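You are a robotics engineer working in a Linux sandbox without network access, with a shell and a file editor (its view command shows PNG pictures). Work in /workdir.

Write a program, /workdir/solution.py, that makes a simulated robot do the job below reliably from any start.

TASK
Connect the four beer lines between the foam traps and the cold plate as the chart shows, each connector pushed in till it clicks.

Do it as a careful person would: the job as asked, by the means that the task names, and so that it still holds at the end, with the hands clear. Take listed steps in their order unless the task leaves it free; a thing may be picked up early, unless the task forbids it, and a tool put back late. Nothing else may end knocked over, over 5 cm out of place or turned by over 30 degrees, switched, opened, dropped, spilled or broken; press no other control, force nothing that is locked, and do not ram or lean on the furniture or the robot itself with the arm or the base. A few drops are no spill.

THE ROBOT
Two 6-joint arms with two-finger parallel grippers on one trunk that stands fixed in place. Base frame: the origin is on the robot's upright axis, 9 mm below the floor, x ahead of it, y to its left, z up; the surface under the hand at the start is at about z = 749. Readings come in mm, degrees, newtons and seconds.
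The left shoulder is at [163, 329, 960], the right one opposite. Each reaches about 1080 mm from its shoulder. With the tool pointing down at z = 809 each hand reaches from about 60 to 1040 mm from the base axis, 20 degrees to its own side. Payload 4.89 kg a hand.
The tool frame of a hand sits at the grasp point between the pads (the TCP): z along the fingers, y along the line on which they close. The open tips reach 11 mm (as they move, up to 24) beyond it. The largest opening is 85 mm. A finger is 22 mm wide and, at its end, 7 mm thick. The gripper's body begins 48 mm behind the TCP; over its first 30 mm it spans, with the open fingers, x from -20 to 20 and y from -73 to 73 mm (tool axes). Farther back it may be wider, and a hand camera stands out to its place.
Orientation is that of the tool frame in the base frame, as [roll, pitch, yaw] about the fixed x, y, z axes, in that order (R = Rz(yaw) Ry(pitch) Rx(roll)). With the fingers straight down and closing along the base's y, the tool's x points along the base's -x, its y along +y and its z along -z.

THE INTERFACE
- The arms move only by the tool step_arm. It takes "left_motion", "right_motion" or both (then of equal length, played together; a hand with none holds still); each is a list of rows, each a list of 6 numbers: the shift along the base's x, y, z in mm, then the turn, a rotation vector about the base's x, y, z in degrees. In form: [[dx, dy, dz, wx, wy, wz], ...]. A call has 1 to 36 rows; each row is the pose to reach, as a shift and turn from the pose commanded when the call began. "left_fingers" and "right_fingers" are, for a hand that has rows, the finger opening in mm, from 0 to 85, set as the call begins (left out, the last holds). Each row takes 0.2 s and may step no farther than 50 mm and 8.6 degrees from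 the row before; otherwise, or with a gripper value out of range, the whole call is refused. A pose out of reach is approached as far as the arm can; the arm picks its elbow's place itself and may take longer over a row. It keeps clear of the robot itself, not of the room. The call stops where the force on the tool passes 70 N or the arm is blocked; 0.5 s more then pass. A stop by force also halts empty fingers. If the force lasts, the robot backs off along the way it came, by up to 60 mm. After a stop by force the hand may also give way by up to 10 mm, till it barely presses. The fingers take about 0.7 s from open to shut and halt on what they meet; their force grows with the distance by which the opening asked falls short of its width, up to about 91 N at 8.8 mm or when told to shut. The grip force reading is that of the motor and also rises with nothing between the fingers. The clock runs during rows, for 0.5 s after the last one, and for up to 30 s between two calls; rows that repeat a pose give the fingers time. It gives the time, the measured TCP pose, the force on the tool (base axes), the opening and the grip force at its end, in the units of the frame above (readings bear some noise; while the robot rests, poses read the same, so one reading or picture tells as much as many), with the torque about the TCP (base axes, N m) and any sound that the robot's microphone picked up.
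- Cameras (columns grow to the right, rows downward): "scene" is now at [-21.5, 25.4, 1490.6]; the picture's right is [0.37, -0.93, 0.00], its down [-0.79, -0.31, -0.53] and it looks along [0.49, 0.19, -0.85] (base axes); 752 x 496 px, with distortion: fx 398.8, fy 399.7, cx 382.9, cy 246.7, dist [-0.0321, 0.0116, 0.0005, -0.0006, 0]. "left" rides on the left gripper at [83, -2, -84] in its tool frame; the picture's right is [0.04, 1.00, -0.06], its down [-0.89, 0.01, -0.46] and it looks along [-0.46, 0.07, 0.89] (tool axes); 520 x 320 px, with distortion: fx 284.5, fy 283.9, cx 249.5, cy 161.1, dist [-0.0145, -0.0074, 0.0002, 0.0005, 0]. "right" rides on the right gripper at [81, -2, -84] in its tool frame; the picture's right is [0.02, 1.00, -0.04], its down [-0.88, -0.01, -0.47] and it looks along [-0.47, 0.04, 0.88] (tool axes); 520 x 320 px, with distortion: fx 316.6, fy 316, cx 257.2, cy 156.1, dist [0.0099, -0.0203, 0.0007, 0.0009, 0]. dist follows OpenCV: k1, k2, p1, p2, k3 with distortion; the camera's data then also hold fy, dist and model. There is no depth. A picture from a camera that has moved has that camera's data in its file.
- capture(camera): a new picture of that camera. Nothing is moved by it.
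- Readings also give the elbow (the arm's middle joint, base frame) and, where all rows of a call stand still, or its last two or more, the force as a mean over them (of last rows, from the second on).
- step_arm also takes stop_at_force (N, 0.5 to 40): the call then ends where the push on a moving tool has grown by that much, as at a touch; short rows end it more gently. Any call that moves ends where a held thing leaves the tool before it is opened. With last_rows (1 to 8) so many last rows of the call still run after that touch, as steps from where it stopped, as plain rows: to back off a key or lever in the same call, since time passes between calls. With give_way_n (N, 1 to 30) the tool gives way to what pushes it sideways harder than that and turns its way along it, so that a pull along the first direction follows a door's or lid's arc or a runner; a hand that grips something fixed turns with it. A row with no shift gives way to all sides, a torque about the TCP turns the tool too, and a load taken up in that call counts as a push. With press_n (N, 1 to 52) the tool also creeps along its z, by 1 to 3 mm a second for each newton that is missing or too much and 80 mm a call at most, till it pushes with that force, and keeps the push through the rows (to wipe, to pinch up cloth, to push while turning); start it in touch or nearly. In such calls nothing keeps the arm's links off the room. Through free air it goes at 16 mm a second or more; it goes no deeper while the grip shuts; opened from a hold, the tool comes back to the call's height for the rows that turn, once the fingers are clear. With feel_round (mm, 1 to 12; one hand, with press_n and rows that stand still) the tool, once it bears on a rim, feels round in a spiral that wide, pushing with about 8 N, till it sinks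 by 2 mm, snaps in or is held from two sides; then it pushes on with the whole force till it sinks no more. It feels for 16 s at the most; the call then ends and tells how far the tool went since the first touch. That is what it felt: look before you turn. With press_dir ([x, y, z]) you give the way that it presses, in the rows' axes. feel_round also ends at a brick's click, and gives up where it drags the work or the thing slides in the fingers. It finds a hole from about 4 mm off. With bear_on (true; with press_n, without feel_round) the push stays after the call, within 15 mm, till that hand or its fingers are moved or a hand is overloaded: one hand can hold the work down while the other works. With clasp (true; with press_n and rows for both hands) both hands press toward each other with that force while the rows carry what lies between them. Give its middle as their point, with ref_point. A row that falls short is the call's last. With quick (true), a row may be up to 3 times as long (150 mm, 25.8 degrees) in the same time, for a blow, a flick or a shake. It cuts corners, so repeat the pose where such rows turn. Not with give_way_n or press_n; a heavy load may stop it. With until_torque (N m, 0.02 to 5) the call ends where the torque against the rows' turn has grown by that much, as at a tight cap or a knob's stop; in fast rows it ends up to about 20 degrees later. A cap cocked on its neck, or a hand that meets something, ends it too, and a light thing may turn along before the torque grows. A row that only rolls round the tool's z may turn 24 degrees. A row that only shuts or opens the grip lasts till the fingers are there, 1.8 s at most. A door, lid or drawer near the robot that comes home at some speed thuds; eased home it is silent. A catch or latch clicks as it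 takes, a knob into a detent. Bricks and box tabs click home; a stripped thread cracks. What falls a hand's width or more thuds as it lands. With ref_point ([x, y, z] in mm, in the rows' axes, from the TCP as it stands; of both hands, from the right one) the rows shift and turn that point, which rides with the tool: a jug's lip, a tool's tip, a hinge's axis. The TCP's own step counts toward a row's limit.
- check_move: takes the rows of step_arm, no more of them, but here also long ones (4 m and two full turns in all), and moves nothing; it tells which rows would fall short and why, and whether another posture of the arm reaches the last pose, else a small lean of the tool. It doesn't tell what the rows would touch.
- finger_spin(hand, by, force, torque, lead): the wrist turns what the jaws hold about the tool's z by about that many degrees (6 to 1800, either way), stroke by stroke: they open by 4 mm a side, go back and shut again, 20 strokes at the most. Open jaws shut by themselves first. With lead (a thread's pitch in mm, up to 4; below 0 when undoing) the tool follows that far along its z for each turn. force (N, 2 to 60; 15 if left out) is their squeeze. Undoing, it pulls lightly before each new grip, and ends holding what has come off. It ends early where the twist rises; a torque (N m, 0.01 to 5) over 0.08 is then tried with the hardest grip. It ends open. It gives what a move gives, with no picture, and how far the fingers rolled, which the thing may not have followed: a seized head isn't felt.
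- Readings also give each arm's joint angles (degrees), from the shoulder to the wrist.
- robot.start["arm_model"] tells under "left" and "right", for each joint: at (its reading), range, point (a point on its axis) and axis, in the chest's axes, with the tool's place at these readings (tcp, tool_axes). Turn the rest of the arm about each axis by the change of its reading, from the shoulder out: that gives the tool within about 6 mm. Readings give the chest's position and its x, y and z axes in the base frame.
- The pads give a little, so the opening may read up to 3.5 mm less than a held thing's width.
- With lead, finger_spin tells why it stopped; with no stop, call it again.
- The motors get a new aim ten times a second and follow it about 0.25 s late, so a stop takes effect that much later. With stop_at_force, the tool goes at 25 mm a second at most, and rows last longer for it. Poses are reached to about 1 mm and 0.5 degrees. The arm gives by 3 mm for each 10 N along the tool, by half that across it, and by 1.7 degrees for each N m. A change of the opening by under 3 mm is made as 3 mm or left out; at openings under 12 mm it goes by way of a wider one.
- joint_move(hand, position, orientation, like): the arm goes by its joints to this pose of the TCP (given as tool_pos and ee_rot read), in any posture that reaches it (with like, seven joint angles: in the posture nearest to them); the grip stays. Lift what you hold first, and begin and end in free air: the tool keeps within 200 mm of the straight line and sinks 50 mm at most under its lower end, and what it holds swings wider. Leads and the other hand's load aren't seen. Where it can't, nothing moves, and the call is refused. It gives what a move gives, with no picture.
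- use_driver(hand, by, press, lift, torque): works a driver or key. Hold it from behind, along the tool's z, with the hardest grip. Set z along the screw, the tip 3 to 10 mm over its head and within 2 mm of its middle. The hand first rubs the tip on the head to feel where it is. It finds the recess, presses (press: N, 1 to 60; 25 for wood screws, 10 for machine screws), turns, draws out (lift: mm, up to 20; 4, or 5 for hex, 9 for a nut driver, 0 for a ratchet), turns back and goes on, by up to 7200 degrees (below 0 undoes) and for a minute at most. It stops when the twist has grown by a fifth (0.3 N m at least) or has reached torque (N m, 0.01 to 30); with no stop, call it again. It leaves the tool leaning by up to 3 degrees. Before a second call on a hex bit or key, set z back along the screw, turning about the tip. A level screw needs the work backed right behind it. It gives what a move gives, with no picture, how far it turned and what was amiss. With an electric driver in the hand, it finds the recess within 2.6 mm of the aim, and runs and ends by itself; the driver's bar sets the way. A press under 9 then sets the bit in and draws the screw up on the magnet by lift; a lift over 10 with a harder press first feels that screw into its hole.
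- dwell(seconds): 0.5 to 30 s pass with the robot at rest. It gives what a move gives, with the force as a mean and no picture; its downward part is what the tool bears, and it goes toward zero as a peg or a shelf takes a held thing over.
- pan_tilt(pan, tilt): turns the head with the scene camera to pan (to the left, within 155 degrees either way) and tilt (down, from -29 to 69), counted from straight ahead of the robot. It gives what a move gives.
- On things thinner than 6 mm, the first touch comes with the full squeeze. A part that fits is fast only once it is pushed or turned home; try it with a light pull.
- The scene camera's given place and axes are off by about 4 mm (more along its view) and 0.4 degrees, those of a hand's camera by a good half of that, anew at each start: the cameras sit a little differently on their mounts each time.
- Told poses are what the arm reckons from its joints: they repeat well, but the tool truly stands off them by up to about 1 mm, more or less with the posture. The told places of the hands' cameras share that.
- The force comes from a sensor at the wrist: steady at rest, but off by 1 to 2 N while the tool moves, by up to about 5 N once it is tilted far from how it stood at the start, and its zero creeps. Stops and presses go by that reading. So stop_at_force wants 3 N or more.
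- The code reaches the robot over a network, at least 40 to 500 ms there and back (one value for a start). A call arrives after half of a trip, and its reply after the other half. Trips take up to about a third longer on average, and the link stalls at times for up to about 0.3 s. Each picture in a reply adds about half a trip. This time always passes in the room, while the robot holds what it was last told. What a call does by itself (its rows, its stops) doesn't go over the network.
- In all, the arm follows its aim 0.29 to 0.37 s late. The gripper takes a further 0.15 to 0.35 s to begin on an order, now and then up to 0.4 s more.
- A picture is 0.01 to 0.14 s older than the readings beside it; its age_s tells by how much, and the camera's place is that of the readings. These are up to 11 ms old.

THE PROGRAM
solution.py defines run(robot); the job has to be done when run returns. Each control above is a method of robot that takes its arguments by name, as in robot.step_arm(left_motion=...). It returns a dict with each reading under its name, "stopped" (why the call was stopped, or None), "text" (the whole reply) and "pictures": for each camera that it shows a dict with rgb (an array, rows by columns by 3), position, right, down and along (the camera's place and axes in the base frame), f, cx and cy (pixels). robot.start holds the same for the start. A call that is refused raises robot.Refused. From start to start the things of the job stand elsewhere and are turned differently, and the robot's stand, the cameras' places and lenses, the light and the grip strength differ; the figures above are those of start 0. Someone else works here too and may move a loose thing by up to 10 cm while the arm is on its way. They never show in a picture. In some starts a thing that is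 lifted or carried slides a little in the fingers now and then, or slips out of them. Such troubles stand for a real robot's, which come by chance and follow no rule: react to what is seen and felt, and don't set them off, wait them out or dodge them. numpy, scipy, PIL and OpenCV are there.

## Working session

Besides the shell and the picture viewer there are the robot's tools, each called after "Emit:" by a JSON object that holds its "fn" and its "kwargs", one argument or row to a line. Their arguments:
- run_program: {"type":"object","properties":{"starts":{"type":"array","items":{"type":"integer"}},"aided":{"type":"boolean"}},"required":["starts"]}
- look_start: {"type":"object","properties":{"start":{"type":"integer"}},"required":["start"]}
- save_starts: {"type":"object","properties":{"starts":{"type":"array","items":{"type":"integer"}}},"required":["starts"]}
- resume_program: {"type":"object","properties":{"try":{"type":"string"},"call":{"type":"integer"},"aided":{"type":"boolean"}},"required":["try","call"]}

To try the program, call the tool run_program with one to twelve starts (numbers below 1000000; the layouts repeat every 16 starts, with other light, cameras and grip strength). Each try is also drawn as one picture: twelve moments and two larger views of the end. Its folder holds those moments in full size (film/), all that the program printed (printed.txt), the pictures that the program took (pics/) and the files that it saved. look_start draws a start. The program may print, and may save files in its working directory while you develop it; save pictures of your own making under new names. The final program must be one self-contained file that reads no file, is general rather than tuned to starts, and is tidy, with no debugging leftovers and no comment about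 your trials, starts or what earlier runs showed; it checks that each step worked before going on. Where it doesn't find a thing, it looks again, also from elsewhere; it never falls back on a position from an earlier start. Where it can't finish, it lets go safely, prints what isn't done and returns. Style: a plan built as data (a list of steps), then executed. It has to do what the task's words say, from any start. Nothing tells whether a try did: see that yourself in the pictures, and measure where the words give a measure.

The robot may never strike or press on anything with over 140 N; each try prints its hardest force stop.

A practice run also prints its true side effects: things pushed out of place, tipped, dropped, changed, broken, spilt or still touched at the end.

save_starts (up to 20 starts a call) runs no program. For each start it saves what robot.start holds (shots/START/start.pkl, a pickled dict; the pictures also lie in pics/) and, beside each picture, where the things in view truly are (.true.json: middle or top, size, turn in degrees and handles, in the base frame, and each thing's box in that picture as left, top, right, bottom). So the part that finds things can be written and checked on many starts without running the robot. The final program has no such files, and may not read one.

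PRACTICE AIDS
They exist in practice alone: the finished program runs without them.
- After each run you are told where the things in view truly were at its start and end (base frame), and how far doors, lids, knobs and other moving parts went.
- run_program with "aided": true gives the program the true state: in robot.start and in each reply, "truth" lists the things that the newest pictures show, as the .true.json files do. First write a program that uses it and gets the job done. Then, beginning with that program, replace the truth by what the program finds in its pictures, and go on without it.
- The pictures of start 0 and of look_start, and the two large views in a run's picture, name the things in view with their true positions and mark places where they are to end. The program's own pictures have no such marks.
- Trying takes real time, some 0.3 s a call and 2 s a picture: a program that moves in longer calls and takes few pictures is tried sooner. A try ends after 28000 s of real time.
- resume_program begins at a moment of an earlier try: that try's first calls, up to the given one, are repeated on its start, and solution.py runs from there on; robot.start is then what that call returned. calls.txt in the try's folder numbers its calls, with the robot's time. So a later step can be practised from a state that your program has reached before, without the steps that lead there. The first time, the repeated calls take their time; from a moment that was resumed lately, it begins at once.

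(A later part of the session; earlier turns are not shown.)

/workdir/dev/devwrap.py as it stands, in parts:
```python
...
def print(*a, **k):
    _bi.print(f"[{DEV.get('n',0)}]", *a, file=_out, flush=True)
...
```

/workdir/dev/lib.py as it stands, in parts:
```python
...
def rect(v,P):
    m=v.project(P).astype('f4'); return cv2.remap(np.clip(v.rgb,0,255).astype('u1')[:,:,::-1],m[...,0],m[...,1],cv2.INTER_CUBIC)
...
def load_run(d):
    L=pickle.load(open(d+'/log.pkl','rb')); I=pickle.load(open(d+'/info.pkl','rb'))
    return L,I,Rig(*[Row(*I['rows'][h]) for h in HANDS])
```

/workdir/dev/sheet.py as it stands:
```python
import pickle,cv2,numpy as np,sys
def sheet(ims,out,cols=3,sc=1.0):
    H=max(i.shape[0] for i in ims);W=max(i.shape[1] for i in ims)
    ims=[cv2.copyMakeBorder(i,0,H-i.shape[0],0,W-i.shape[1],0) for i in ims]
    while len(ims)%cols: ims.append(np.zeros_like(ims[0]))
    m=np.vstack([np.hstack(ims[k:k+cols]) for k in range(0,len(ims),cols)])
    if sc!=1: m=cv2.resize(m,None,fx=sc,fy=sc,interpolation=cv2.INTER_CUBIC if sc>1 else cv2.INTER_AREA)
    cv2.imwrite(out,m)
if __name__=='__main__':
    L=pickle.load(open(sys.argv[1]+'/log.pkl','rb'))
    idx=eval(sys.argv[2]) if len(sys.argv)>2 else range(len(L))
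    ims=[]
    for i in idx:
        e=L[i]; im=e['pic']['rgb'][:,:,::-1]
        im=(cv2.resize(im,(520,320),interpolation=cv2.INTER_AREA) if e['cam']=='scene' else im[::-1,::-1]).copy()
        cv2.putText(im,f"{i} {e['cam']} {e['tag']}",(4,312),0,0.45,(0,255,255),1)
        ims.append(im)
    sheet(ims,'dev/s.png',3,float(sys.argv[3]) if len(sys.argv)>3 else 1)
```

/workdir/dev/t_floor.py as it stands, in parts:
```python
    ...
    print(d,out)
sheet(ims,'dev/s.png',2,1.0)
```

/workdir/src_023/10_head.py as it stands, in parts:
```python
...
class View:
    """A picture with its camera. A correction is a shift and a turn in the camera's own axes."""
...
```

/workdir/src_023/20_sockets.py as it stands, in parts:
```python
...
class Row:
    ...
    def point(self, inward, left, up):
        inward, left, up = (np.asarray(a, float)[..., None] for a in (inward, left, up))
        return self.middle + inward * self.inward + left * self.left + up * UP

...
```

Emit:
{"fn": "run_program", "kwargs": {
  "starts": [100,101,102,103,104,105,106,107,108,109,110,111]
}}

```text
start 100: the program ran to its end; ended at 814 s after 469 calls; force stops 0; side effects: none; picture: runs/023_start100/film.png
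truly, at the start (base frame, mm): 
truly, at the end (base frame, mm): 
Trying again: could not take the white line's connector for socket 3: there is no room for the fingers
Trying again: could not take the blue line's connector for socket 4: the fingers stand 22 mm apart, 3 mm above their place
All four lines are connected as the chart shows.

start 101: the program ran to its end; ended at 562 s after 391 calls; force stops 0; side effects: none; picture: runs/023_start101/film.png
truly, at the start (base frame, mm): red beer line middle [607.0, 95.0, 750.0]; red connector middle [683.0, 328.0, 754.0], turned 171.0 degrees; red connector middle [514.0, -132.0, 754.0], turned 161.0 degrees; yellow beer line middle [525.0, 87.0, 750.0]; yellow connector middle [568.0, 326.0, 754.0], turned 177.0 degrees; yellow connector middle [445.0, -144.0, 754.0], turned 161.0 degrees; blue beer line middle [684.0, 71.0, 750.0]; blue connector middle [732.0, 309.0, 753.0], turned -167.0 degrees; blue connector middle [617.0, -165.0, 754.0], turned -16.0 degrees; white beer line middle [546.0, 62.0, 750.0]; white connector middle [625.0, 293.0, 754.0], turned 164.0 degrees; white connector middle [482.0, -172.0, 754.0], turned -10.0 degrees; whisky box middle [515.0, -298.0, 763.0], turned -103.0 degrees; whisky box middle [448.0, -281.0, 763.0], turned -105.0 degrees; whisky box middle [583.0, -316.0, 763.0], turned -106.0 degrees; shortbread box middle [661.0, -336.0, 764.0], turned -103.0 degrees
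truly, at the end (base frame, mm): red beer line middle [632.0, 113.0, 764.0]; red connector middle [772.0, 244.0, 785.0], turned -111.0 degrees; red connector middle [695.0, -55.0, 785.0], turned -96.0 degrees; yellow beer line middle [614.0, 114.0, 765.0]; yellow connector middle [759.0, 196.0, 785.0], turned 104.0 degrees; yellow connector middle [707.0, -8.0, 785.0], turned -22.0 degrees; blue beer line middle [609.0, 22.0, 764.0]; blue connector middle [747.0, 148.0, 785.0], turned -122.0 degrees; blue connector middle [670.0, -151.0, 785.0], turned 22.0 degrees; white beer line middle [590.0, 18.0, 765.0]; white connector middle [735.0, 101.0, 785.0], turned 99.0 degrees; white connector middle [682.0, -103.0, 785.0], turned -52.0 degrees; whisky box middle [515.0, -298.0, 763.0], turned -103.0 degrees; whisky box middle [583.0, -316.0, 763.0], turned -106.0 degrees; whisky box middle [448.0, -281.0, 763.0], turned -105.0 degrees; shortbread box middle [661.0, -336.0, 764.0], turned -103.0 degrees
All four lines are connected as the chart shows.

start 102: the program ran to its end; ended at 612 s after 436 calls; force stops 0; side effects: none; picture: runs/023_start102/film.png
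truly, at the start (base frame, mm): 
truly, at the end (base frame, mm): 
All four lines are connected as the chart shows.

start 103: the program ran to its end; ended at 557 s after 427 calls; force stops 0; side effects: none; picture: runs/023_start103/film.png
truly, at the start (base frame, mm): red beer line middle [419.0, 248.0, 740.0]; red connector middle [413.0, 493.0, 742.0], turned 1.0 degrees; red connector middle [449.0, 7.0, 742.0], turned -168.0 degrees; yellow beer line middle [346.0, 359.0, 738.0]; yellow connector middle [277.0, 590.0, 742.0], turned 20.0 degrees; yellow connector middle [366.0, 114.0, 742.0], turned -180.0 degrees; blue beer line middle [459.0, 324.0, 738.0]; blue connector middle [436.0, 569.0, 742.0], turned -177.0 degrees; blue connector middle [488.0, 79.0, 742.0], turned -173.0 degrees; white beer line middle [413.0, 260.0, 738.0]; white connector middle [356.0, 496.0, 742.0], turned -172.0 degrees; white connector middle [486.0, 30.0, 742.0], turned -162.0 degrees; whisky box middle [425.0, -119.0, 754.0], turned -85.0 degrees; whisky box middle [497.0, -91.0, 754.0], turned -87.0 degrees; whisky box middle [344.0, -145.0, 754.0], turned -84.0 degrees; shortbread box middle [577.0, -84.0, 752.0], turned 96.0 degrees
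truly, at the end (base frame, mm): red beer line middle [402.0, 327.0, 753.0]; red connector middle [491.0, 499.0, 774.0], turned -85.0 degrees; red connector middle [517.0, 192.0, 773.0], turned -78.0 degrees; yellow beer line middle [384.0, 325.0, 756.0]; yellow connector middle [495.0, 450.0, 774.0], turned 101.0 degrees; yellow connector middle [513.0, 240.0, 774.0], turned 92.0 degrees; blue beer line middle [410.0, 230.0, 753.0]; blue connector middle [499.0, 401.0, 773.0], turned 117.0 degrees; blue connector middle [525.0, 93.0, 773.0], turned -75.0 degrees; white beer line middle [392.0, 230.0, 760.0]; white connector middle [503.0, 352.0, 774.0], turned 100.0 degrees; white connector middle [521.0, 142.0, 774.0], turned -54.0 degrees; whisky box middle [497.0, -91.0, 754.0], turned -87.0 degrees; whisky box middle [425.0, -119.0, 754.0], turned -85.0 degrees; shortbread box middle [577.0, -84.0, 752.0], turned 96.0 degrees; whisky box middle [344.0, -145.0, 754.0], turned -84.0 degrees
truly, parts that move: brown carton left bottom flap turns from 90 (shut) to 0 (open) degrees: 0 at the start, 0 to 0 on the way, 0 at the end
All four lines are connected as the chart shows.

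start 104: the program ran to its end; ended at 2780 s after 1743 calls; force stops 0; side effects: none; picture: runs/023_start104/film.png
truly, at the start (base frame, mm): red beer line middle [424.0, 174.0, 736.0]; red connector middle [413.0, 419.0, 739.0], turned 0.0 degrees; red connector middle [422.0, -51.0, 742.0], turned 9.0 degrees; yellow beer line middle [321.0, 258.0, 735.0]; yellow connector middle [317.0, 499.0, 739.0], turned 166.0 degrees; yellow connector middle [395.0, 28.0, 739.0], turned 17.0 degrees; blue beer line middle [368.0, 180.0, 737.0]; blue connector middle [345.0, 416.0, 739.0], turned 18.0 degrees; blue connector middle [303.0, -53.0, 739.0], turned 150.0 degrees; white beer line middle [249.0, 174.0, 735.0]; white connector middle [255.0, 419.0, 739.0], turned -178.0 degrees; white connector middle [236.0, -71.0, 739.0], turned -7.0 degrees; line chart middle [686.0, 169.0, 873.0], turned -90.0 degrees; tweed purse middle [588.0, -217.0, 743.0]; whisky box middle [399.0, -200.0, 749.0], turned -90.0 degrees; shortbread box middle [479.0, -250.0, 750.0], turned -91.0 degrees
truly, at the end (base frame, mm): red beer line middle [306.0, 162.0, 750.0]; red connector middle [350.0, 367.0, 768.0], turned 130.0 degrees; red connector middle [331.0, -67.0, 745.0], turned 20.0 degrees; yellow beer line middle [331.0, 267.0, 758.0]; yellow connector middle [430.0, 341.0, 770.0], turned 93.0 degrees; yellow connector middle [435.0, 130.0, 770.0], turned -88.0 degrees; blue beer line middle [333.0, 127.0, 746.0]; blue connector middle [432.0, 291.0, 770.0], turned -95.0 degrees; blue connector middle [438.0, -18.0, 770.0], turned -84.0 degrees; white beer line middle [314.0, 127.0, 753.0]; white connector middle [433.0, 242.0, 770.0], turned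 94.0 degrees; white connector middle [437.0, 32.0, 771.0], turned -124.0 degrees; whisky box middle [399.0, -200.0, 749.0], turned -90.0 degrees; whisky box middle [329.0, -207.0, 749.0], turned -85.0 degrees; whisky box middle [255.0, -225.0, 749.0], turned -95.0 degrees; shortbread box middle [479.0, -250.0, 750.0], turned -91.0 degrees
Trying again: could not take the red line's connector for ALE: the fingers stand 0 mm apart, 1 mm above their place
Trying again: could not take the red line's connector for ALE: there is no room for the fingers
Trying again: could not take the red line's connector for socket 2: the fingers stand 20 mm apart, 12 mm above their place
Trying again: could not push home the red line's connector for ALE: could not ease the pin in: the pin sticks 4 mm deep
Trying again: could not push home the red line's connector for ALE: could not ease the pin in: the pin sticks 3 mm deep
Trying again: could not push home the red line's connector for ALE: could not ease the pin in: the pin sticks 4 mm deep
Trying again: could not take the red line's connector for ALE: there is no room for the fingers
Trying again: could not take the red line's connector for ALE: there is no room for the fingers
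Trying again: could not push home the red line's connector for ALE: could not ease the pin in: the pin sticks 3 mm deep
Trying again: could not lay the red line's connector for ALE in the clear: the line does not come along
Trying again: could not take the red line's connector for ALE: there is no room for the fingers
Trying again: could not take the red line's connector for ALE: there is no room for the fingers
Trying again: could not take the red line's connector for ALE: there is no room for the fingers
Trying again: could not take the red line's connector for ALE: there is no room for the fingers
Trying again: could not push home the red line's connector for ALE: could not ease the pin in: the pin sticks 3 mm deep
Trying again: could not push home the red line's connector for ALE: could not ease the pin in: the pin sticks 2 mm deep
Trying again: could not push home the red line's connector for ALE: could not feel for the socket: the pin sinks in nowhere
Trying again: could not push home the red line's connector for ALE: could not feel for the socket: the pin sinks in nowhere
Trying again: could not push home the red line's connector for ALE: could not ease the pin in: the pin sticks 3 mm deep
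Stopped: could not connect the lines: there were too many tries. Not connected: the red line's connector for ALE, the red line's connector for socket 2.

start 105: the program ran to its end; ended at 647 s after 462 calls; force stops 0; side effects: none; picture: runs/023_start105/film.png
truly, at the start (base frame, mm): red beer line middle [761.0, 45.0, 753.0]; red connector middle [797.0, 285.0, 755.0], turned -6.0 degrees; red connector middle [747.0, -195.0, 755.0], turned -176.0 degrees; yellow beer line middle [720.0, 80.0, 751.0]; yellow connector middle [726.0, 318.0, 755.0], turned 6.0 degrees; yellow connector middle [643.0, -150.0, 755.0], turned 151.0 degrees; blue beer line middle [834.0, 27.0, 751.0]; blue connector middle [910.0, 259.0, 755.0], turned 161.0 degrees; blue connector middle [794.0, -211.0, 755.0], turned -5.0 degrees; white beer line middle [793.0, 77.0, 751.0]; white connector middle [861.0, 308.0, 755.0], turned -178.0 degrees; white connector middle [690.0, -144.0, 755.0], turned -29.0 degrees; whisky box middle [631.0, -348.0, 765.0], turned -103.0 degrees; whisky box middle [706.0, -309.0, 765.0], turned -97.0 degrees; whisky box middle [777.0, -336.0, 765.0], turned -98.0 degrees; brown carton left bottom flap middle [623.0, -516.0, 756.0], turned to 0.0 degrees (shut 90.0, open 0.0)
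truly, at the end (base frame, mm): red beer line middle [781.0, 110.0, 766.0]; red connector middle [907.0, 254.0, 785.0], turned -101.0 degrees; red connector middle [862.0, -50.0, 785.0], turned -96.0 degrees; yellow beer line middle [774.0, 84.0, 769.0]; yellow connector middle [900.0, 207.0, 785.0], turned -148.0 degrees; yellow connector middle [869.0, -3.0, 785.0], turned -88.0 degrees; blue beer line middle [767.0, 24.0, 765.0]; blue connector middle [893.0, 160.0, 785.0], turned -179.0 degrees; blue connector middle [847.0, -144.0, 785.0], turned 68.0 degrees; white beer line middle [757.0, 32.0, 768.0]; white connector middle [886.0, 113.0, 786.0], turned 60.0 degrees; white connector middle [854.0, -97.0, 785.0], turned 13.0 degrees; whisky box middle [706.0, -309.0, 765.0], turned -97.0 degrees; whisky box middle [777.0, -336.0, 765.0], turned -98.0 degrees; shortbread box middle [862.0, -314.0, 765.0], turned -92.0 degrees; whisky box middle [631.0, -348.0, 765.0], turned -103.0 degrees
truly, parts that move: brown carton left bottom flap turns from 90 (shut) to 0 (open) degrees: 0 at the start, 0 to 0 on the way, 0 at the end
All four lines are connected as the chart shows.

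start 106: the program ran to its end; ended at 655 s after 469 calls; force stops 0; side effects: none; picture: runs/023_start106/film.png
truly, at the start (base frame, mm): red beer line middle [457.0, 234.0, 739.0]; red connector middle [477.0, 473.0, 743.0], turned 4.0 degrees; red connector middle [421.0, -7.0, 743.0], turned 179.0 degrees; yellow beer line middle [296.0, 236.0, 722.0]; yellow connector middle [357.0, 462.0, 744.0], turned -37.0 degrees; yellow connector middle [311.0, -1.0, 743.0], turned -166.0 degrees; blue beer line middle [482.0, 249.0, 743.0]; blue connector middle [527.0, 488.0, 743.0], turned -170.0 degrees; blue connector middle [440.0, 8.0, 743.0], turned -6.0 degrees; white beer line middle [504.0, 203.0, 741.0]; white connector middle [455.0, 437.0, 744.0], turned 56.0 degrees; white connector middle [494.0, -41.0, 743.0], turned 172.0 degrees; whisky box middle [397.0, -134.0, 753.0], turned -88.0 degrees; shortbread box middle [555.0, -148.0, 755.0], turned -116.0 degrees; whisky box middle [463.0, -179.0, 753.0], turned -98.0 degrees; whisky box middle [318.0, -220.0, 753.0], turned -60.0 degrees
truly, at the end (base frame, mm): red beer line middle [463.0, 236.0, 762.0]; red connector middle [575.0, 401.0, 775.0], turned -170.0 degrees; red connector middle [538.0, 94.0, 776.0], turned -113.0 degrees; yellow beer line middle [435.0, 256.0, 758.0]; yellow connector middle [569.0, 352.0, 775.0], turned -99.0 degrees; yellow connector middle [544.0, 143.0, 775.0], turned -95.0 degrees; blue beer line middle [466.0, 180.0, 753.0]; blue connector middle [563.0, 302.0, 775.0], turned -97.0 degrees; blue connector middle [527.0, -5.0, 775.0], turned -98.0 degrees; white beer line middle [450.0, 162.0, 766.0]; white connector middle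 [557.0, 252.0, 775.0], turned -106.0 degrees; white connector middle [532.0, 44.0, 775.0], turned -91.0 degrees; whisky box middle [397.0, -134.0, 753.0], turned -88.0 degrees; shortbread box middle [555.0, -148.0, 755.0], turned -116.0 degrees; whisky box middle [463.0, -179.0, 753.0], turned -98.0 degrees; whisky box middle [318.0, -220.0, 753.0], turned -60.0 degrees
All four lines are connected as the chart shows.

start 107: the program ran to its end; ended at 698 s after 412 calls; force stops 0; side effects: none; picture: runs/023_start107/film.png
truly, at the start (base frame, mm): red beer line middle [410.0, 327.0, 754.0]; red connector middle [384.0, 568.0, 758.0], turned -169.0 degrees; red connector middle [403.0, 82.0, 758.0], turned 176.0 degrees; yellow beer line middle [330.0, 355.0, 754.0]; yellow connector middle [288.0, 590.0, 758.0], turned 14.0 degrees; yellow connector middle [292.0, 116.0, 758.0], turned 159.0 degrees; blue beer line middle [459.0, 281.0, 754.0]; blue connector middle [431.0, 526.0, 758.0], turned -174.0 degrees; blue connector middle [495.0, 38.0, 758.0], turned -165.0 degrees; white beer line middle [377.0, 290.0, 754.0]; white connector middle [334.0, 527.0, 758.0], turned -156.0 degrees; white connector middle [370.0, 45.0, 758.0], turned 174.0 degrees; whisky box middle [432.0, -118.0, 767.0], turned -83.0 degrees; whisky box middle [510.0, -133.0, 767.0], turned -82.0 degrees; shortbread box middle [603.0, -93.0, 767.0], turned -44.0 degrees; whisky box middle [368.0, -155.0, 767.0], turned -80.0 degrees
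truly, at the end (base frame, mm): red beer line middle [400.0, 303.0, 769.0]; red connector middle [486.0, 478.0, 788.0], turned 175.0 degrees; red connector middle [517.0, 171.0, 788.0], turned -77.0 degrees; yellow beer line middle [382.0, 302.0, 771.0]; yellow connector middle [491.0, 430.0, 788.0], turned 103.0 degrees; yellow connector middle [512.0, 219.0, 788.0], turned -38.0 degrees; blue beer line middle [408.0, 211.0, 771.0]; blue connector middle [495.0, 381.0, 789.0], turned 136.0 degrees; blue connector middle [527.0, 75.0, 789.0], turned -81.0 degrees; white beer line middle [392.0, 206.0, 770.0]; white connector middle [500.0, 333.0, 788.0], turned 120.0 degrees; white connector middle [522.0, 123.0, 789.0], turned 66.0 degrees; whisky box middle [432.0, -118.0, 767.0], turned -83.0 degrees; whisky box middle [510.0, -133.0, 767.0], turned -82.0 degrees; shortbread box middle [603.0, -93.0, 767.0], turned -44.0 degrees; whisky box middle [368.0, -155.0, 767.0], turned -80.0 degrees
All four lines are connected as the chart shows.

start 108: the program ran to its end; ended at 606 s after 446 calls; force stops 0; side effects: none; picture: runs/023_start108/film.png
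truly, at the start (base frame, mm): red beer line middle [499.0, 131.0, 734.0]; red connector middle [529.0, 373.0, 738.0], turned 172.0 degrees; red connector middle [524.0, -107.0, 738.0], turned -172.0 degrees; yellow beer line middle [386.0, 165.0, 734.0]; yellow connector middle [311.0, 390.0, 738.0], turned 28.0 degrees; yellow connector middle [400.0, -78.0, 738.0], turned -179.0 degrees; blue beer line middle [450.0, 166.0, 734.0]; blue connector middle [481.0, 407.0, 738.0], turned 176.0 degrees; blue connector middle [434.0, -73.0, 738.0], turned 178.0 degrees; white beer line middle [443.0, 215.0, 736.0]; white connector middle [405.0, 454.0, 738.0], turned 17.0 degrees; white connector middle [467.0, -28.0, 738.0], turned -172.0 degrees; whisky box middle [496.0, -216.0, 749.0], turned -89.0 degrees; shortbread box middle [592.0, -226.0, 750.0], turned -101.0 degrees; whisky box middle [431.0, -194.0, 749.0], turned -88.0 degrees; tweed purse middle [738.0, -189.0, 743.0]
truly, at the end (base frame, mm): red beer line middle [438.0, 226.0, 753.0]; red connector middle [537.0, 394.0, 769.0], turned 90.0 degrees; red connector middle [542.0, 86.0, 768.0], turned 97.0 degrees; yellow beer line middle [419.0, 227.0, 754.0]; yellow connector middle [538.0, 346.0, 769.0], turned 97.0 degrees; yellow connector middle [541.0, 134.0, 769.0], turned -21.0 degrees; blue beer line middle [439.0, 145.0, 748.0]; blue connector middle [539.0, 298.0, 769.0], turned 100.0 degrees; blue connector middle [543.0, -9.0, 769.0], turned -46.0 degrees; white beer line middle [427.0, 173.0, 751.0]; white connector middle [539.0, 251.0, 769.0], turned -91.0 degrees; white connector middle [543.0, 39.0, 769.0], turned -87.0 degrees; whisky box middle [431.0, -194.0, 749.0], turned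 -88.0 degrees; whisky box middle [361.0, -195.0, 749.0], turned -90.0 degrees; whisky box middle [496.0, -216.0, 749.0], turned -89.0 degrees; shortbread box middle [592.0, -226.0, 750.0], turned -101.0 degrees
All four lines are connected as the chart shows.

start 109: the program ran to its end; ended at 717 s after 450 calls; force stops 0; side effects: none; picture: runs/023_start109/film.png
truly, at the start (base frame, mm): red beer line middle [771.0, 124.0, 740.0]; red connector middle [865.0, 350.0, 739.0], turned 140.0 degrees; red connector middle [684.0, -105.0, 739.0], turned 148.0 degrees; yellow beer line middle [660.0, 102.0, 735.0]; yellow connector middle [742.0, 330.0, 739.0], turned 164.0 degrees; yellow connector middle [551.0, -118.0, 739.0], turned -31.0 degrees; blue beer line middle [790.0, 43.0, 735.0]; blue connector middle [911.0, 249.0, 739.0], turned 162.0 degrees; blue connector middle [641.0, -149.0, 739.0], turned 152.0 degrees; white beer line middle [721.0, 32.0, 737.0]; white connector middle [848.0, 243.0, 739.0], turned 140.0 degrees; white connector middle [606.0, -187.0, 739.0], turned -26.0 degrees; whisky box middle [477.0, -223.0, 749.0], turned -121.0 degrees; whisky box middle [537.0, -259.0, 749.0], turned -119.0 degrees; whisky box middle [597.0, -295.0, 749.0], turned -122.0 degrees; shortbread box middle [665.0, -336.0, 748.0], turned -119.0 degrees
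truly, at the end (base frame, mm): red beer line middle [762.0, 101.0, 753.0]; red connector middle [936.0, 189.0, 771.0], turned 63.0 degrees; red connector middle [777.0, -76.0, 771.0], turned -118.0 degrees; yellow beer line middle [749.0, 80.0, 754.0]; yellow connector middle [911.0, 146.0, 770.0], turned 135.0 degrees; yellow connector middle [802.0, -34.0, 771.0], turned -23.0 degrees; blue beer line middle [717.0, 22.0, 748.0]; blue connector middle [885.0, 103.0, 771.0], turned -118.0 degrees; blue connector middle [725.0, -162.0, 771.0], turned -120.0 degrees; white beer line middle [726.0, 55.0, 758.0]; white connector middle [859.0, 61.0, 770.0], turned 56.0 degrees; white connector middle [751.0, -119.0, 771.0], turned 59.0 degrees; whisky box middle [537.0, -259.0, 749.0], turned -119.0 degrees; whisky box middle [597.0, -295.0, 749.0], turned -122.0 degrees; whisky box middle [477.0, -223.0, 749.0], turned -121.0 degrees; shortbread box middle [665.0, -336.0, 748.0], turned -119.0 degrees
All four lines are connected as the chart shows.

start 110: the program ran to its end; ended at 720 s after 440 calls; force stops 0; side effects: none; picture: runs/023_start110/film.png
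truly, at the start (base frame, mm): red beer line middle [810.0, 168.0, 747.0]; red connector middle [798.0, 415.0, 751.0], turned 177.0 degrees; red connector middle [849.0, -75.0, 751.0], turned -169.0 degrees; yellow beer line middle [678.0, 208.0, 747.0]; yellow connector middle [675.0, 449.0, 751.0], turned 7.0 degrees; yellow connector middle [624.0, -31.0, 751.0], turned 164.0 degrees; blue beer line middle [804.0, 148.0, 749.0]; blue connector middle [857.0, 389.0, 751.0], turned 157.0 degrees; blue connector middle [786.0, -97.0, 751.0], turned -1.0 degrees; white beer line middle [740.0, 162.0, 747.0]; white connector middle [754.0, 405.0, 751.0], turned -173.0 degrees; white connector middle [698.0, -80.0, 751.0], turned -17.0 degrees; whisky box middle [658.0, -237.0, 762.0], turned -94.0 degrees; whisky box middle [728.0, -241.0, 762.0], turned -92.0 degrees
truly, at the end (base frame, mm): red beer line middle [765.0, 177.0, 764.0]; red connector middle [873.0, 342.0, 783.0], turned -95.0 degrees; red connector middle [855.0, 33.0, 783.0], turned 67.0 degrees; yellow beer line middle [743.0, 183.0, 764.0]; yellow connector middle [870.0, 292.0, 783.0], turned 159.0 degrees; yellow connector middle [858.0, 82.0, 783.0], turned -75.0 degrees; blue beer line middle [755.0, 96.0, 762.0]; blue connector middle [867.0, 242.0, 783.0], turned -112.0 degrees; blue connector middle [850.0, -67.0, 783.0], turned 80.0 degrees; white beer line middle [750.0, 118.0, 769.0]; white connector middle [864.0, 193.0, 783.0], turned 115.0 degrees; white connector middle [853.0, -18.0, 783.0], turned -19.0 degrees; whisky box middle [728.0, -241.0, 762.0], turned -92.0 degrees; whisky box middle [658.0, -237.0, 762.0], turned -94.0 degrees; whisky box middle [798.0, -245.0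, 762.0], turned -95.0 degrees; shortbread box middle [899.0, -210.0, 761.0], turned -120.0 degrees
All four lines are connected as the chart shows.

start 111: the program ran to its end; ended at 580 s after 426 calls; force stops 0; side effects: none; picture: runs/023_start111/film.png
truly, at the start (base frame, mm): red beer line middle [362.0, 207.0, 745.0]; red connector middle [429.0, 443.0, 749.0], turned 157.0 degrees; red connector middle [333.0, -36.0, 749.0], turned 179.0 degrees; yellow beer line middle [318.0, 225.0, 745.0]; yellow connector middle [323.0, 470.0, 749.0], turned -150.0 degrees; yellow connector middle [318.0, -19.0, 749.0], turned -13.0 degrees; blue beer line middle [487.0, 176.0, 747.0]; blue connector middle [493.0, 421.0, 749.0], turned -2.0 degrees; blue connector middle [493.0, -68.0, 749.0], turned -177.0 degrees; white beer line middle [463.0, 281.0, 747.0]; white connector middle [446.0, 526.0, 749.0], turned -2.0 degrees; white connector middle [503.0, 39.0, 749.0], turned -180.0 degrees; whisky box middle [357.0, -174.0, 758.0], turned -93.0 degrees; whisky box middle [418.0, -213.0, 758.0], turned -90.0 degrees; shortbread box middle [563.0, -200.0, 758.0], turned -88.0 degrees; whisky box middle [495.0, -221.0, 758.0], turned -87.0 degrees
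truly, at the end (base frame, mm): red beer line middle [422.0, 227.0, 762.0]; red connector middle [525.0, 386.0, 779.0], turned -90.0 degrees; red connector middle [527.0, 79.0, 779.0], turned -89.0 degrees; yellow beer line middle [406.0, 222.0, 760.0]; yellow connector middle [525.0, 339.0, 778.0], turned 100.0 degrees; yellow connector middle [527.0, 126.0, 779.0], turned -70.0 degrees; blue beer line middle [424.0, 130.0, 760.0]; blue connector middle [525.0, 291.0, 779.0], turned -94.0 degrees; blue connector middle [528.0, -16.0, 779.0], turned -89.0 degrees; white beer line middle [407.0, 127.0, 761.0]; white connector middle [525.0, 244.0, 779.0], turned -93.0 degrees; white connector middle [527.0, 32.0, 779.0], turned -89.0 degrees; whisky box middle [357.0, -174.0, 758.0], turned -93.0 degrees; whisky box middle [418.0, -213.0, 758.0], turned -90.0 degrees; whisky box middle [495.0, -221.0, 758.0], turned -87.0 degrees; shortbread box middle [563.0, -200.0, 758.0], turned -88.0 degrees
All four lines are connected as the chart shows.
```

View /workdir/runs/023_start104/film.png

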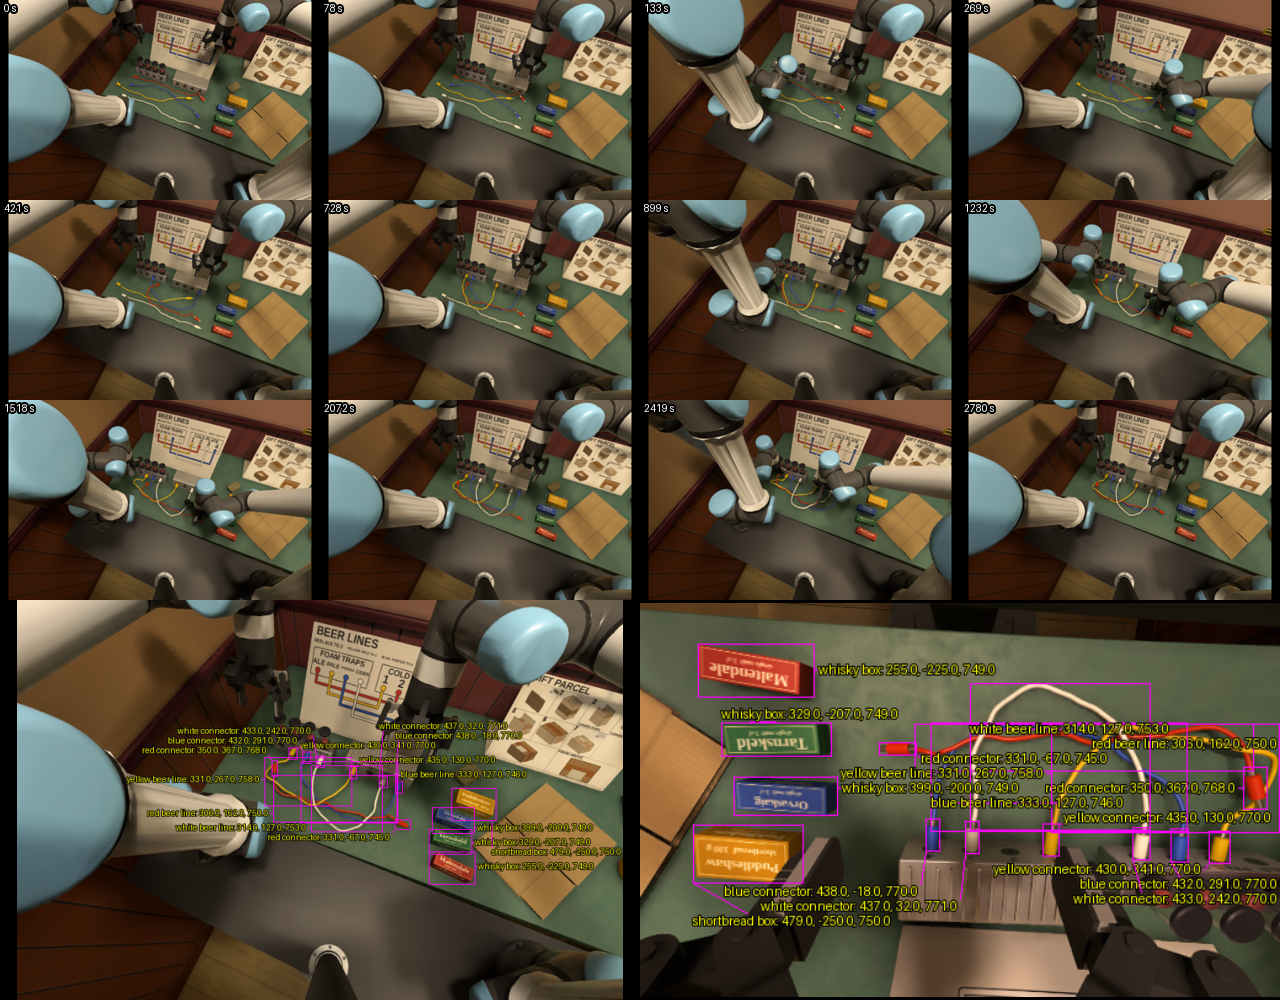

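```bash
cd /workdir && ls runs/023_start104 runs/023_start104/pics | head -30; ls runs/023_start104/pics/*.png | wc -l; sed -n 60,75p runs/023_start104/calls.txt | cut -c1-250; cat runs/023_start104/pics/$(ls runs/023_start104/pics | grep json | sed -n 20p) | head -c 900
```

```text
runs/023_start104:
calls.txt
film
film.png
pics
printed.txt
solution.py

runs/023_start104/pics:
000_left.json
000_left.png
000_right.json
000_right.png
000_scene.json
000_scene.png
005_left.json
005_left.png
008_left.json
008_left.png
012_left.json
012_left.png
018_left.json
018_left.png
021_left.json
021_left.png
025_left.json
025_left.png
032_right.json
032_right.png
035_right.json
147
60 66.8 s check_move
61 72.4 s step_arm
62 72.6 s capture
63 73.4 s check_move
64 78.2 s step_arm
65 78.3 s check_move
66 81.7 s step_arm
67 81.9 s capture
68 84.3 s step_arm
69 86.3 s step_arm
70 88.1 s step_arm
71 89.1 s step_arm
72 92.1 s step_arm
73 92.3 s check_move
74 95.8 s step_arm
75 98.8 s step_arm
{"position": [358.0, -179.8, 905.6], "right": [-0.9279, 0.3725, -0.0195], "down": [0.2189, 0.5859, 0.7803], "along": [0.3021, 0.7197, -0.625], "f": 257.9, "cx": 264.3, "cy": 155.5, "fy": 257.5, "dist": [0.018, 0.0042, -0.001, -0.0018, 0], "model": "radial", "age_s": 0.03}
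```

```bash
cd /workdir && cat > dev/t_pics.py <<'E'
# t_pics.py RUN REFRUN a b : surveys of an unlogged run as top views
from lib import *
d,ref=sys.argv[1:3]; a,b=map(int,sys.argv[3:5]); _,I,rig=load_run(ref)
def pic(n,c):
    f=f'{d}/pics/{n:03d}_{c}'
    if not os.path.exists(f+'.png'): return None
    p=json.load(open(f+'.json')); p['rgb']=cv2.imread(f+'.png')[:,:,::-1]; return View(p)
X,Y=np.meshgrid(np.arange(30,-300,-1.3),np.arange(400,-420,-1.3),indexing='ij'); P=rig.frame.point(X,Y,6); ims=[]; ns=[]
for n in range(1,3000):
    l,r=pic(n,'left'),pic(n+1,'right')
    if l and r:
        ns.append(n)
        if a<=n<=b:
            im=np.where((Y>0)[...,None],rect(l,P),rect(r,P)).copy(); cv2.putText(im,str(n),(4,im.shape[0]-6),0,.5,(255,255,255),1); ims.append(im)
print(ns); sheet(ims[:15],'dev/s.png',3,1.0)
E
python3 dev/t_pics.py runs/023_start104 runs/021_start72 1 3000
```

```text
[68, 99, 117, 132, 226, 253, 276, 301, 322, 414, 500, 522, 592, 614, 695, 719, 820, 846, 873, 881, 889, 909, 991, 1015, 1023, 1031, 1056, 1064, 1072, 1094, 1115, 1136, 1226, 1323, 1524, 1751]
```

View /workdir/dev/s.png

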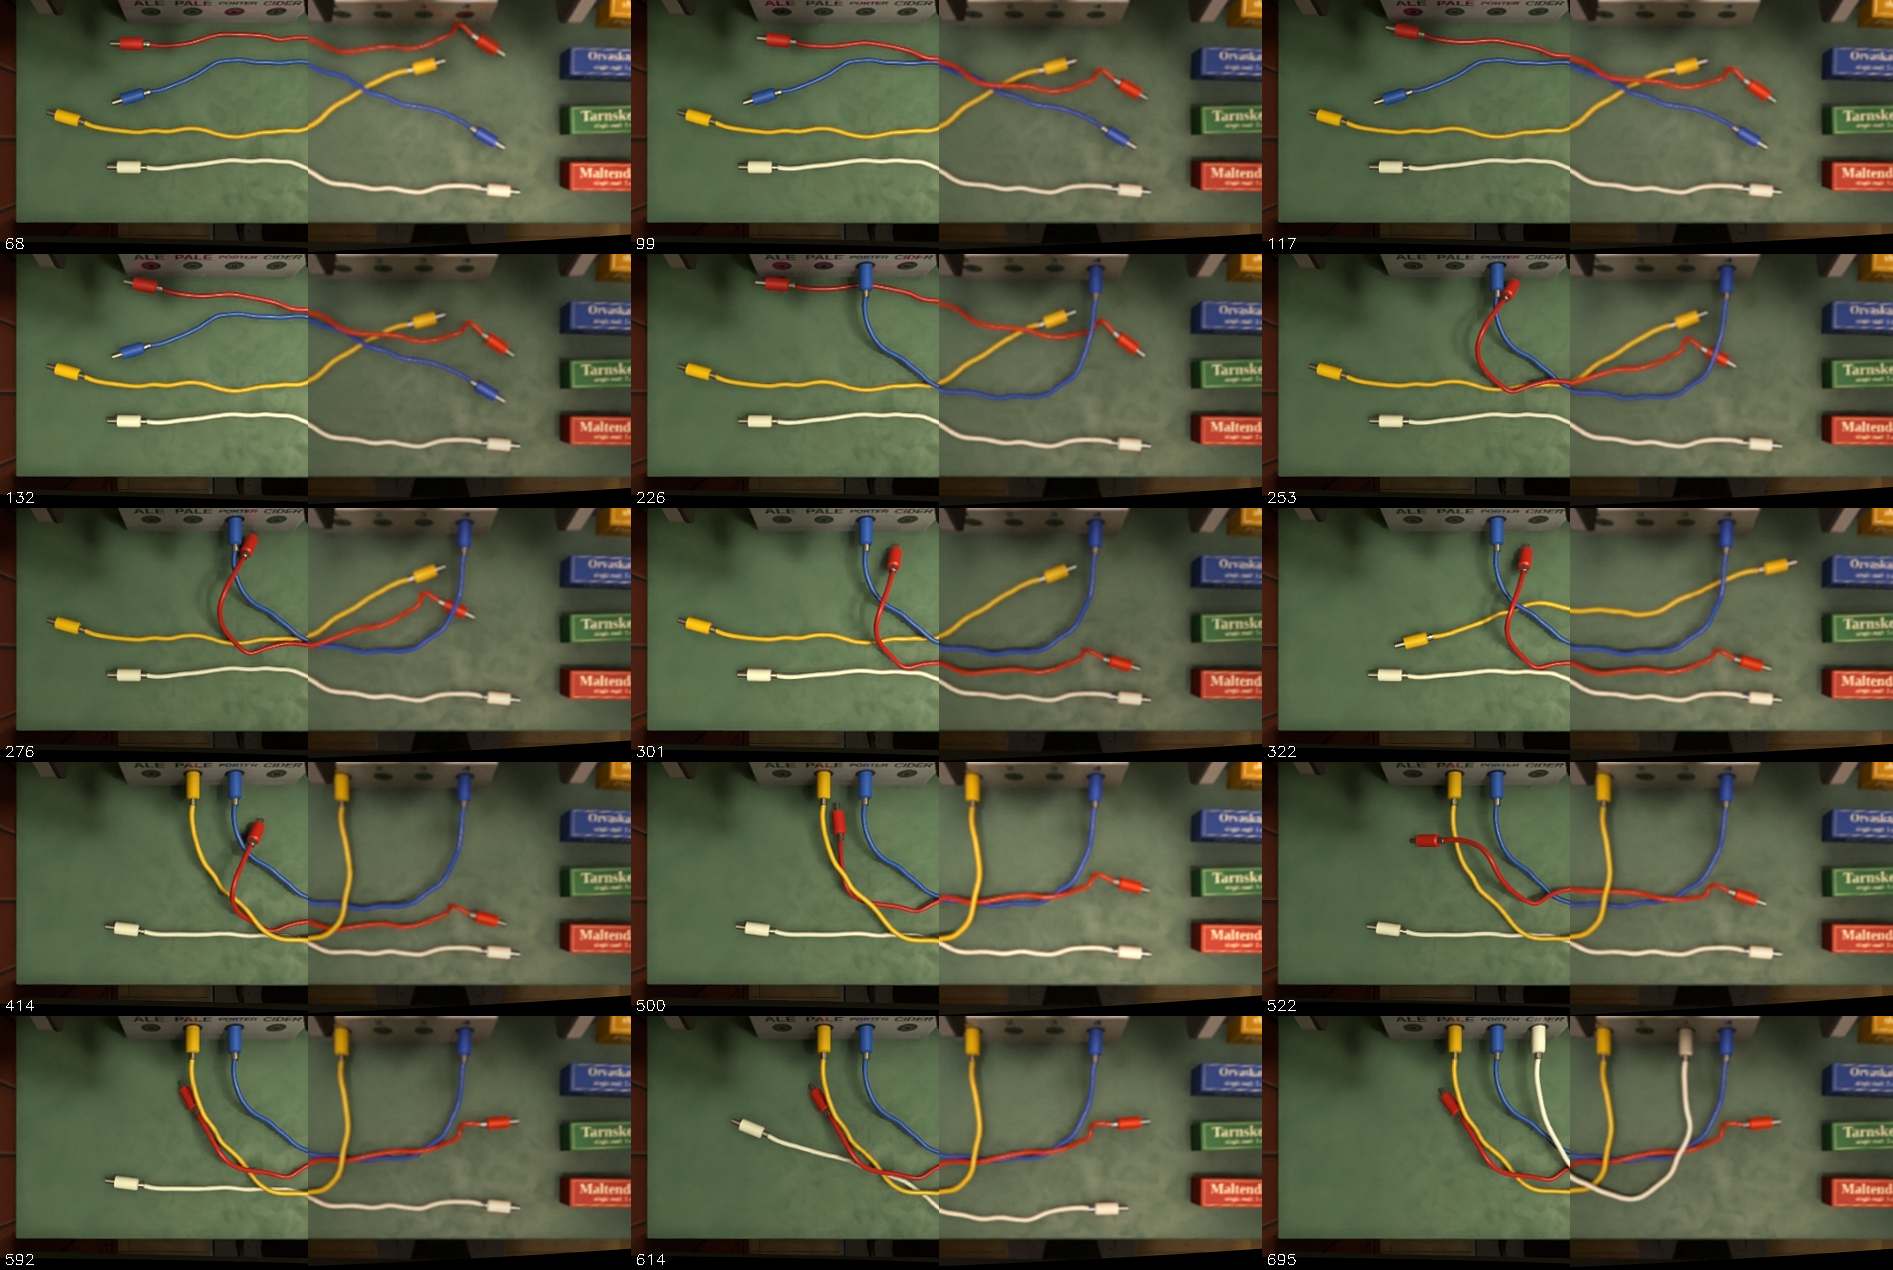

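```bash
cd /workdir && ls dev; python3 - <<'E'
import sys; sys.path.insert(0,'dev')
from lib import *
d='runs/023_start104/pics/'
F=sorted((int(f.split('_')[0]),f) for f in os.listdir(d) if f.endswith('left.png'))
S={68, 99, 117, 132, 226, 253, 276, 301, 322, 414, 500, 522, 592, 614, 695, 719, 820, 846, 873, 881, 889, 909, 991, 1015, 1023, 1031, 1056, 1064, 1072, 1094, 1115, 1136, 1226, 1323, 1524, 1751}
ims=[]
for n,f in F:
    if n>95 and n not in S:
        im=cv2.imread(d+f); cv2.putText(im,str(n),(4,20),0,.6,(255,255,255),2); ims.append(im)
print(len(ims)); sheet(ims[:16],'dev/s.png',4,.85)
E
```

```text
S.sh
base0.py
calls.py
cam0.py
col.py
devwrap.py
ed.py
ends.sh
fake.py
g.py
ins.py
job_old.py
lib.py
m0.png
m1.png
m2.png
m3.png
m4.png
mont.py
o.sh
rows.pkl
s.png
s2.png
seat.py
sheet.py
stops.py
sum.sh
t_chart.py
t_close.py
t_empty.py
t_floor.py
t_held.py
t_lay.py
t_moment.py
t_pics.py
t_px.py
t_reg.py
t_ring.py
t_rows.py
t_seq.py
t_sock.py
t_spot.py
t_top.py
tr.py
wall.py
wall2.py
z.png
z.py
z2.png
43
```

View /workdir/dev/s.png

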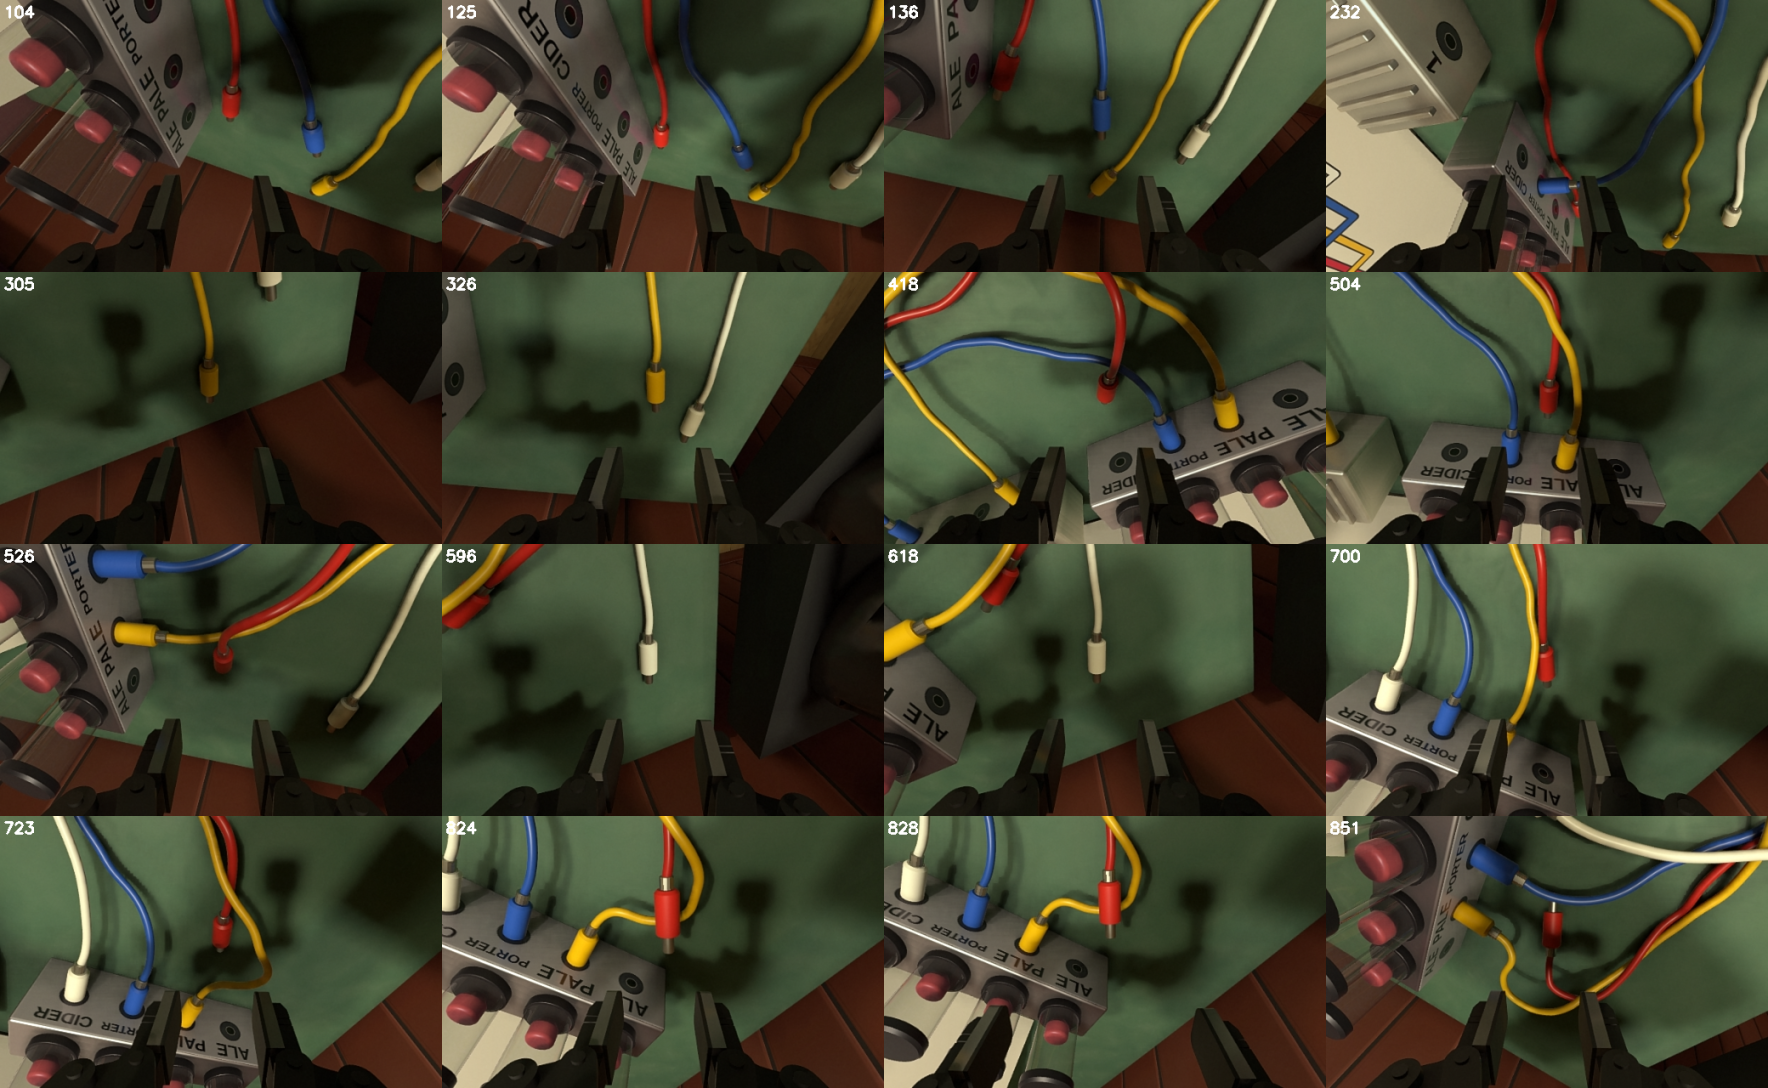

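Emit:
{"fn": "save_starts", "kwargs": {
  "starts": [104]
}}

```text
shots/104: start.pkl, pics/000_scene.true.json, pics/000_right.true.json, pics/000_left.true.json
```

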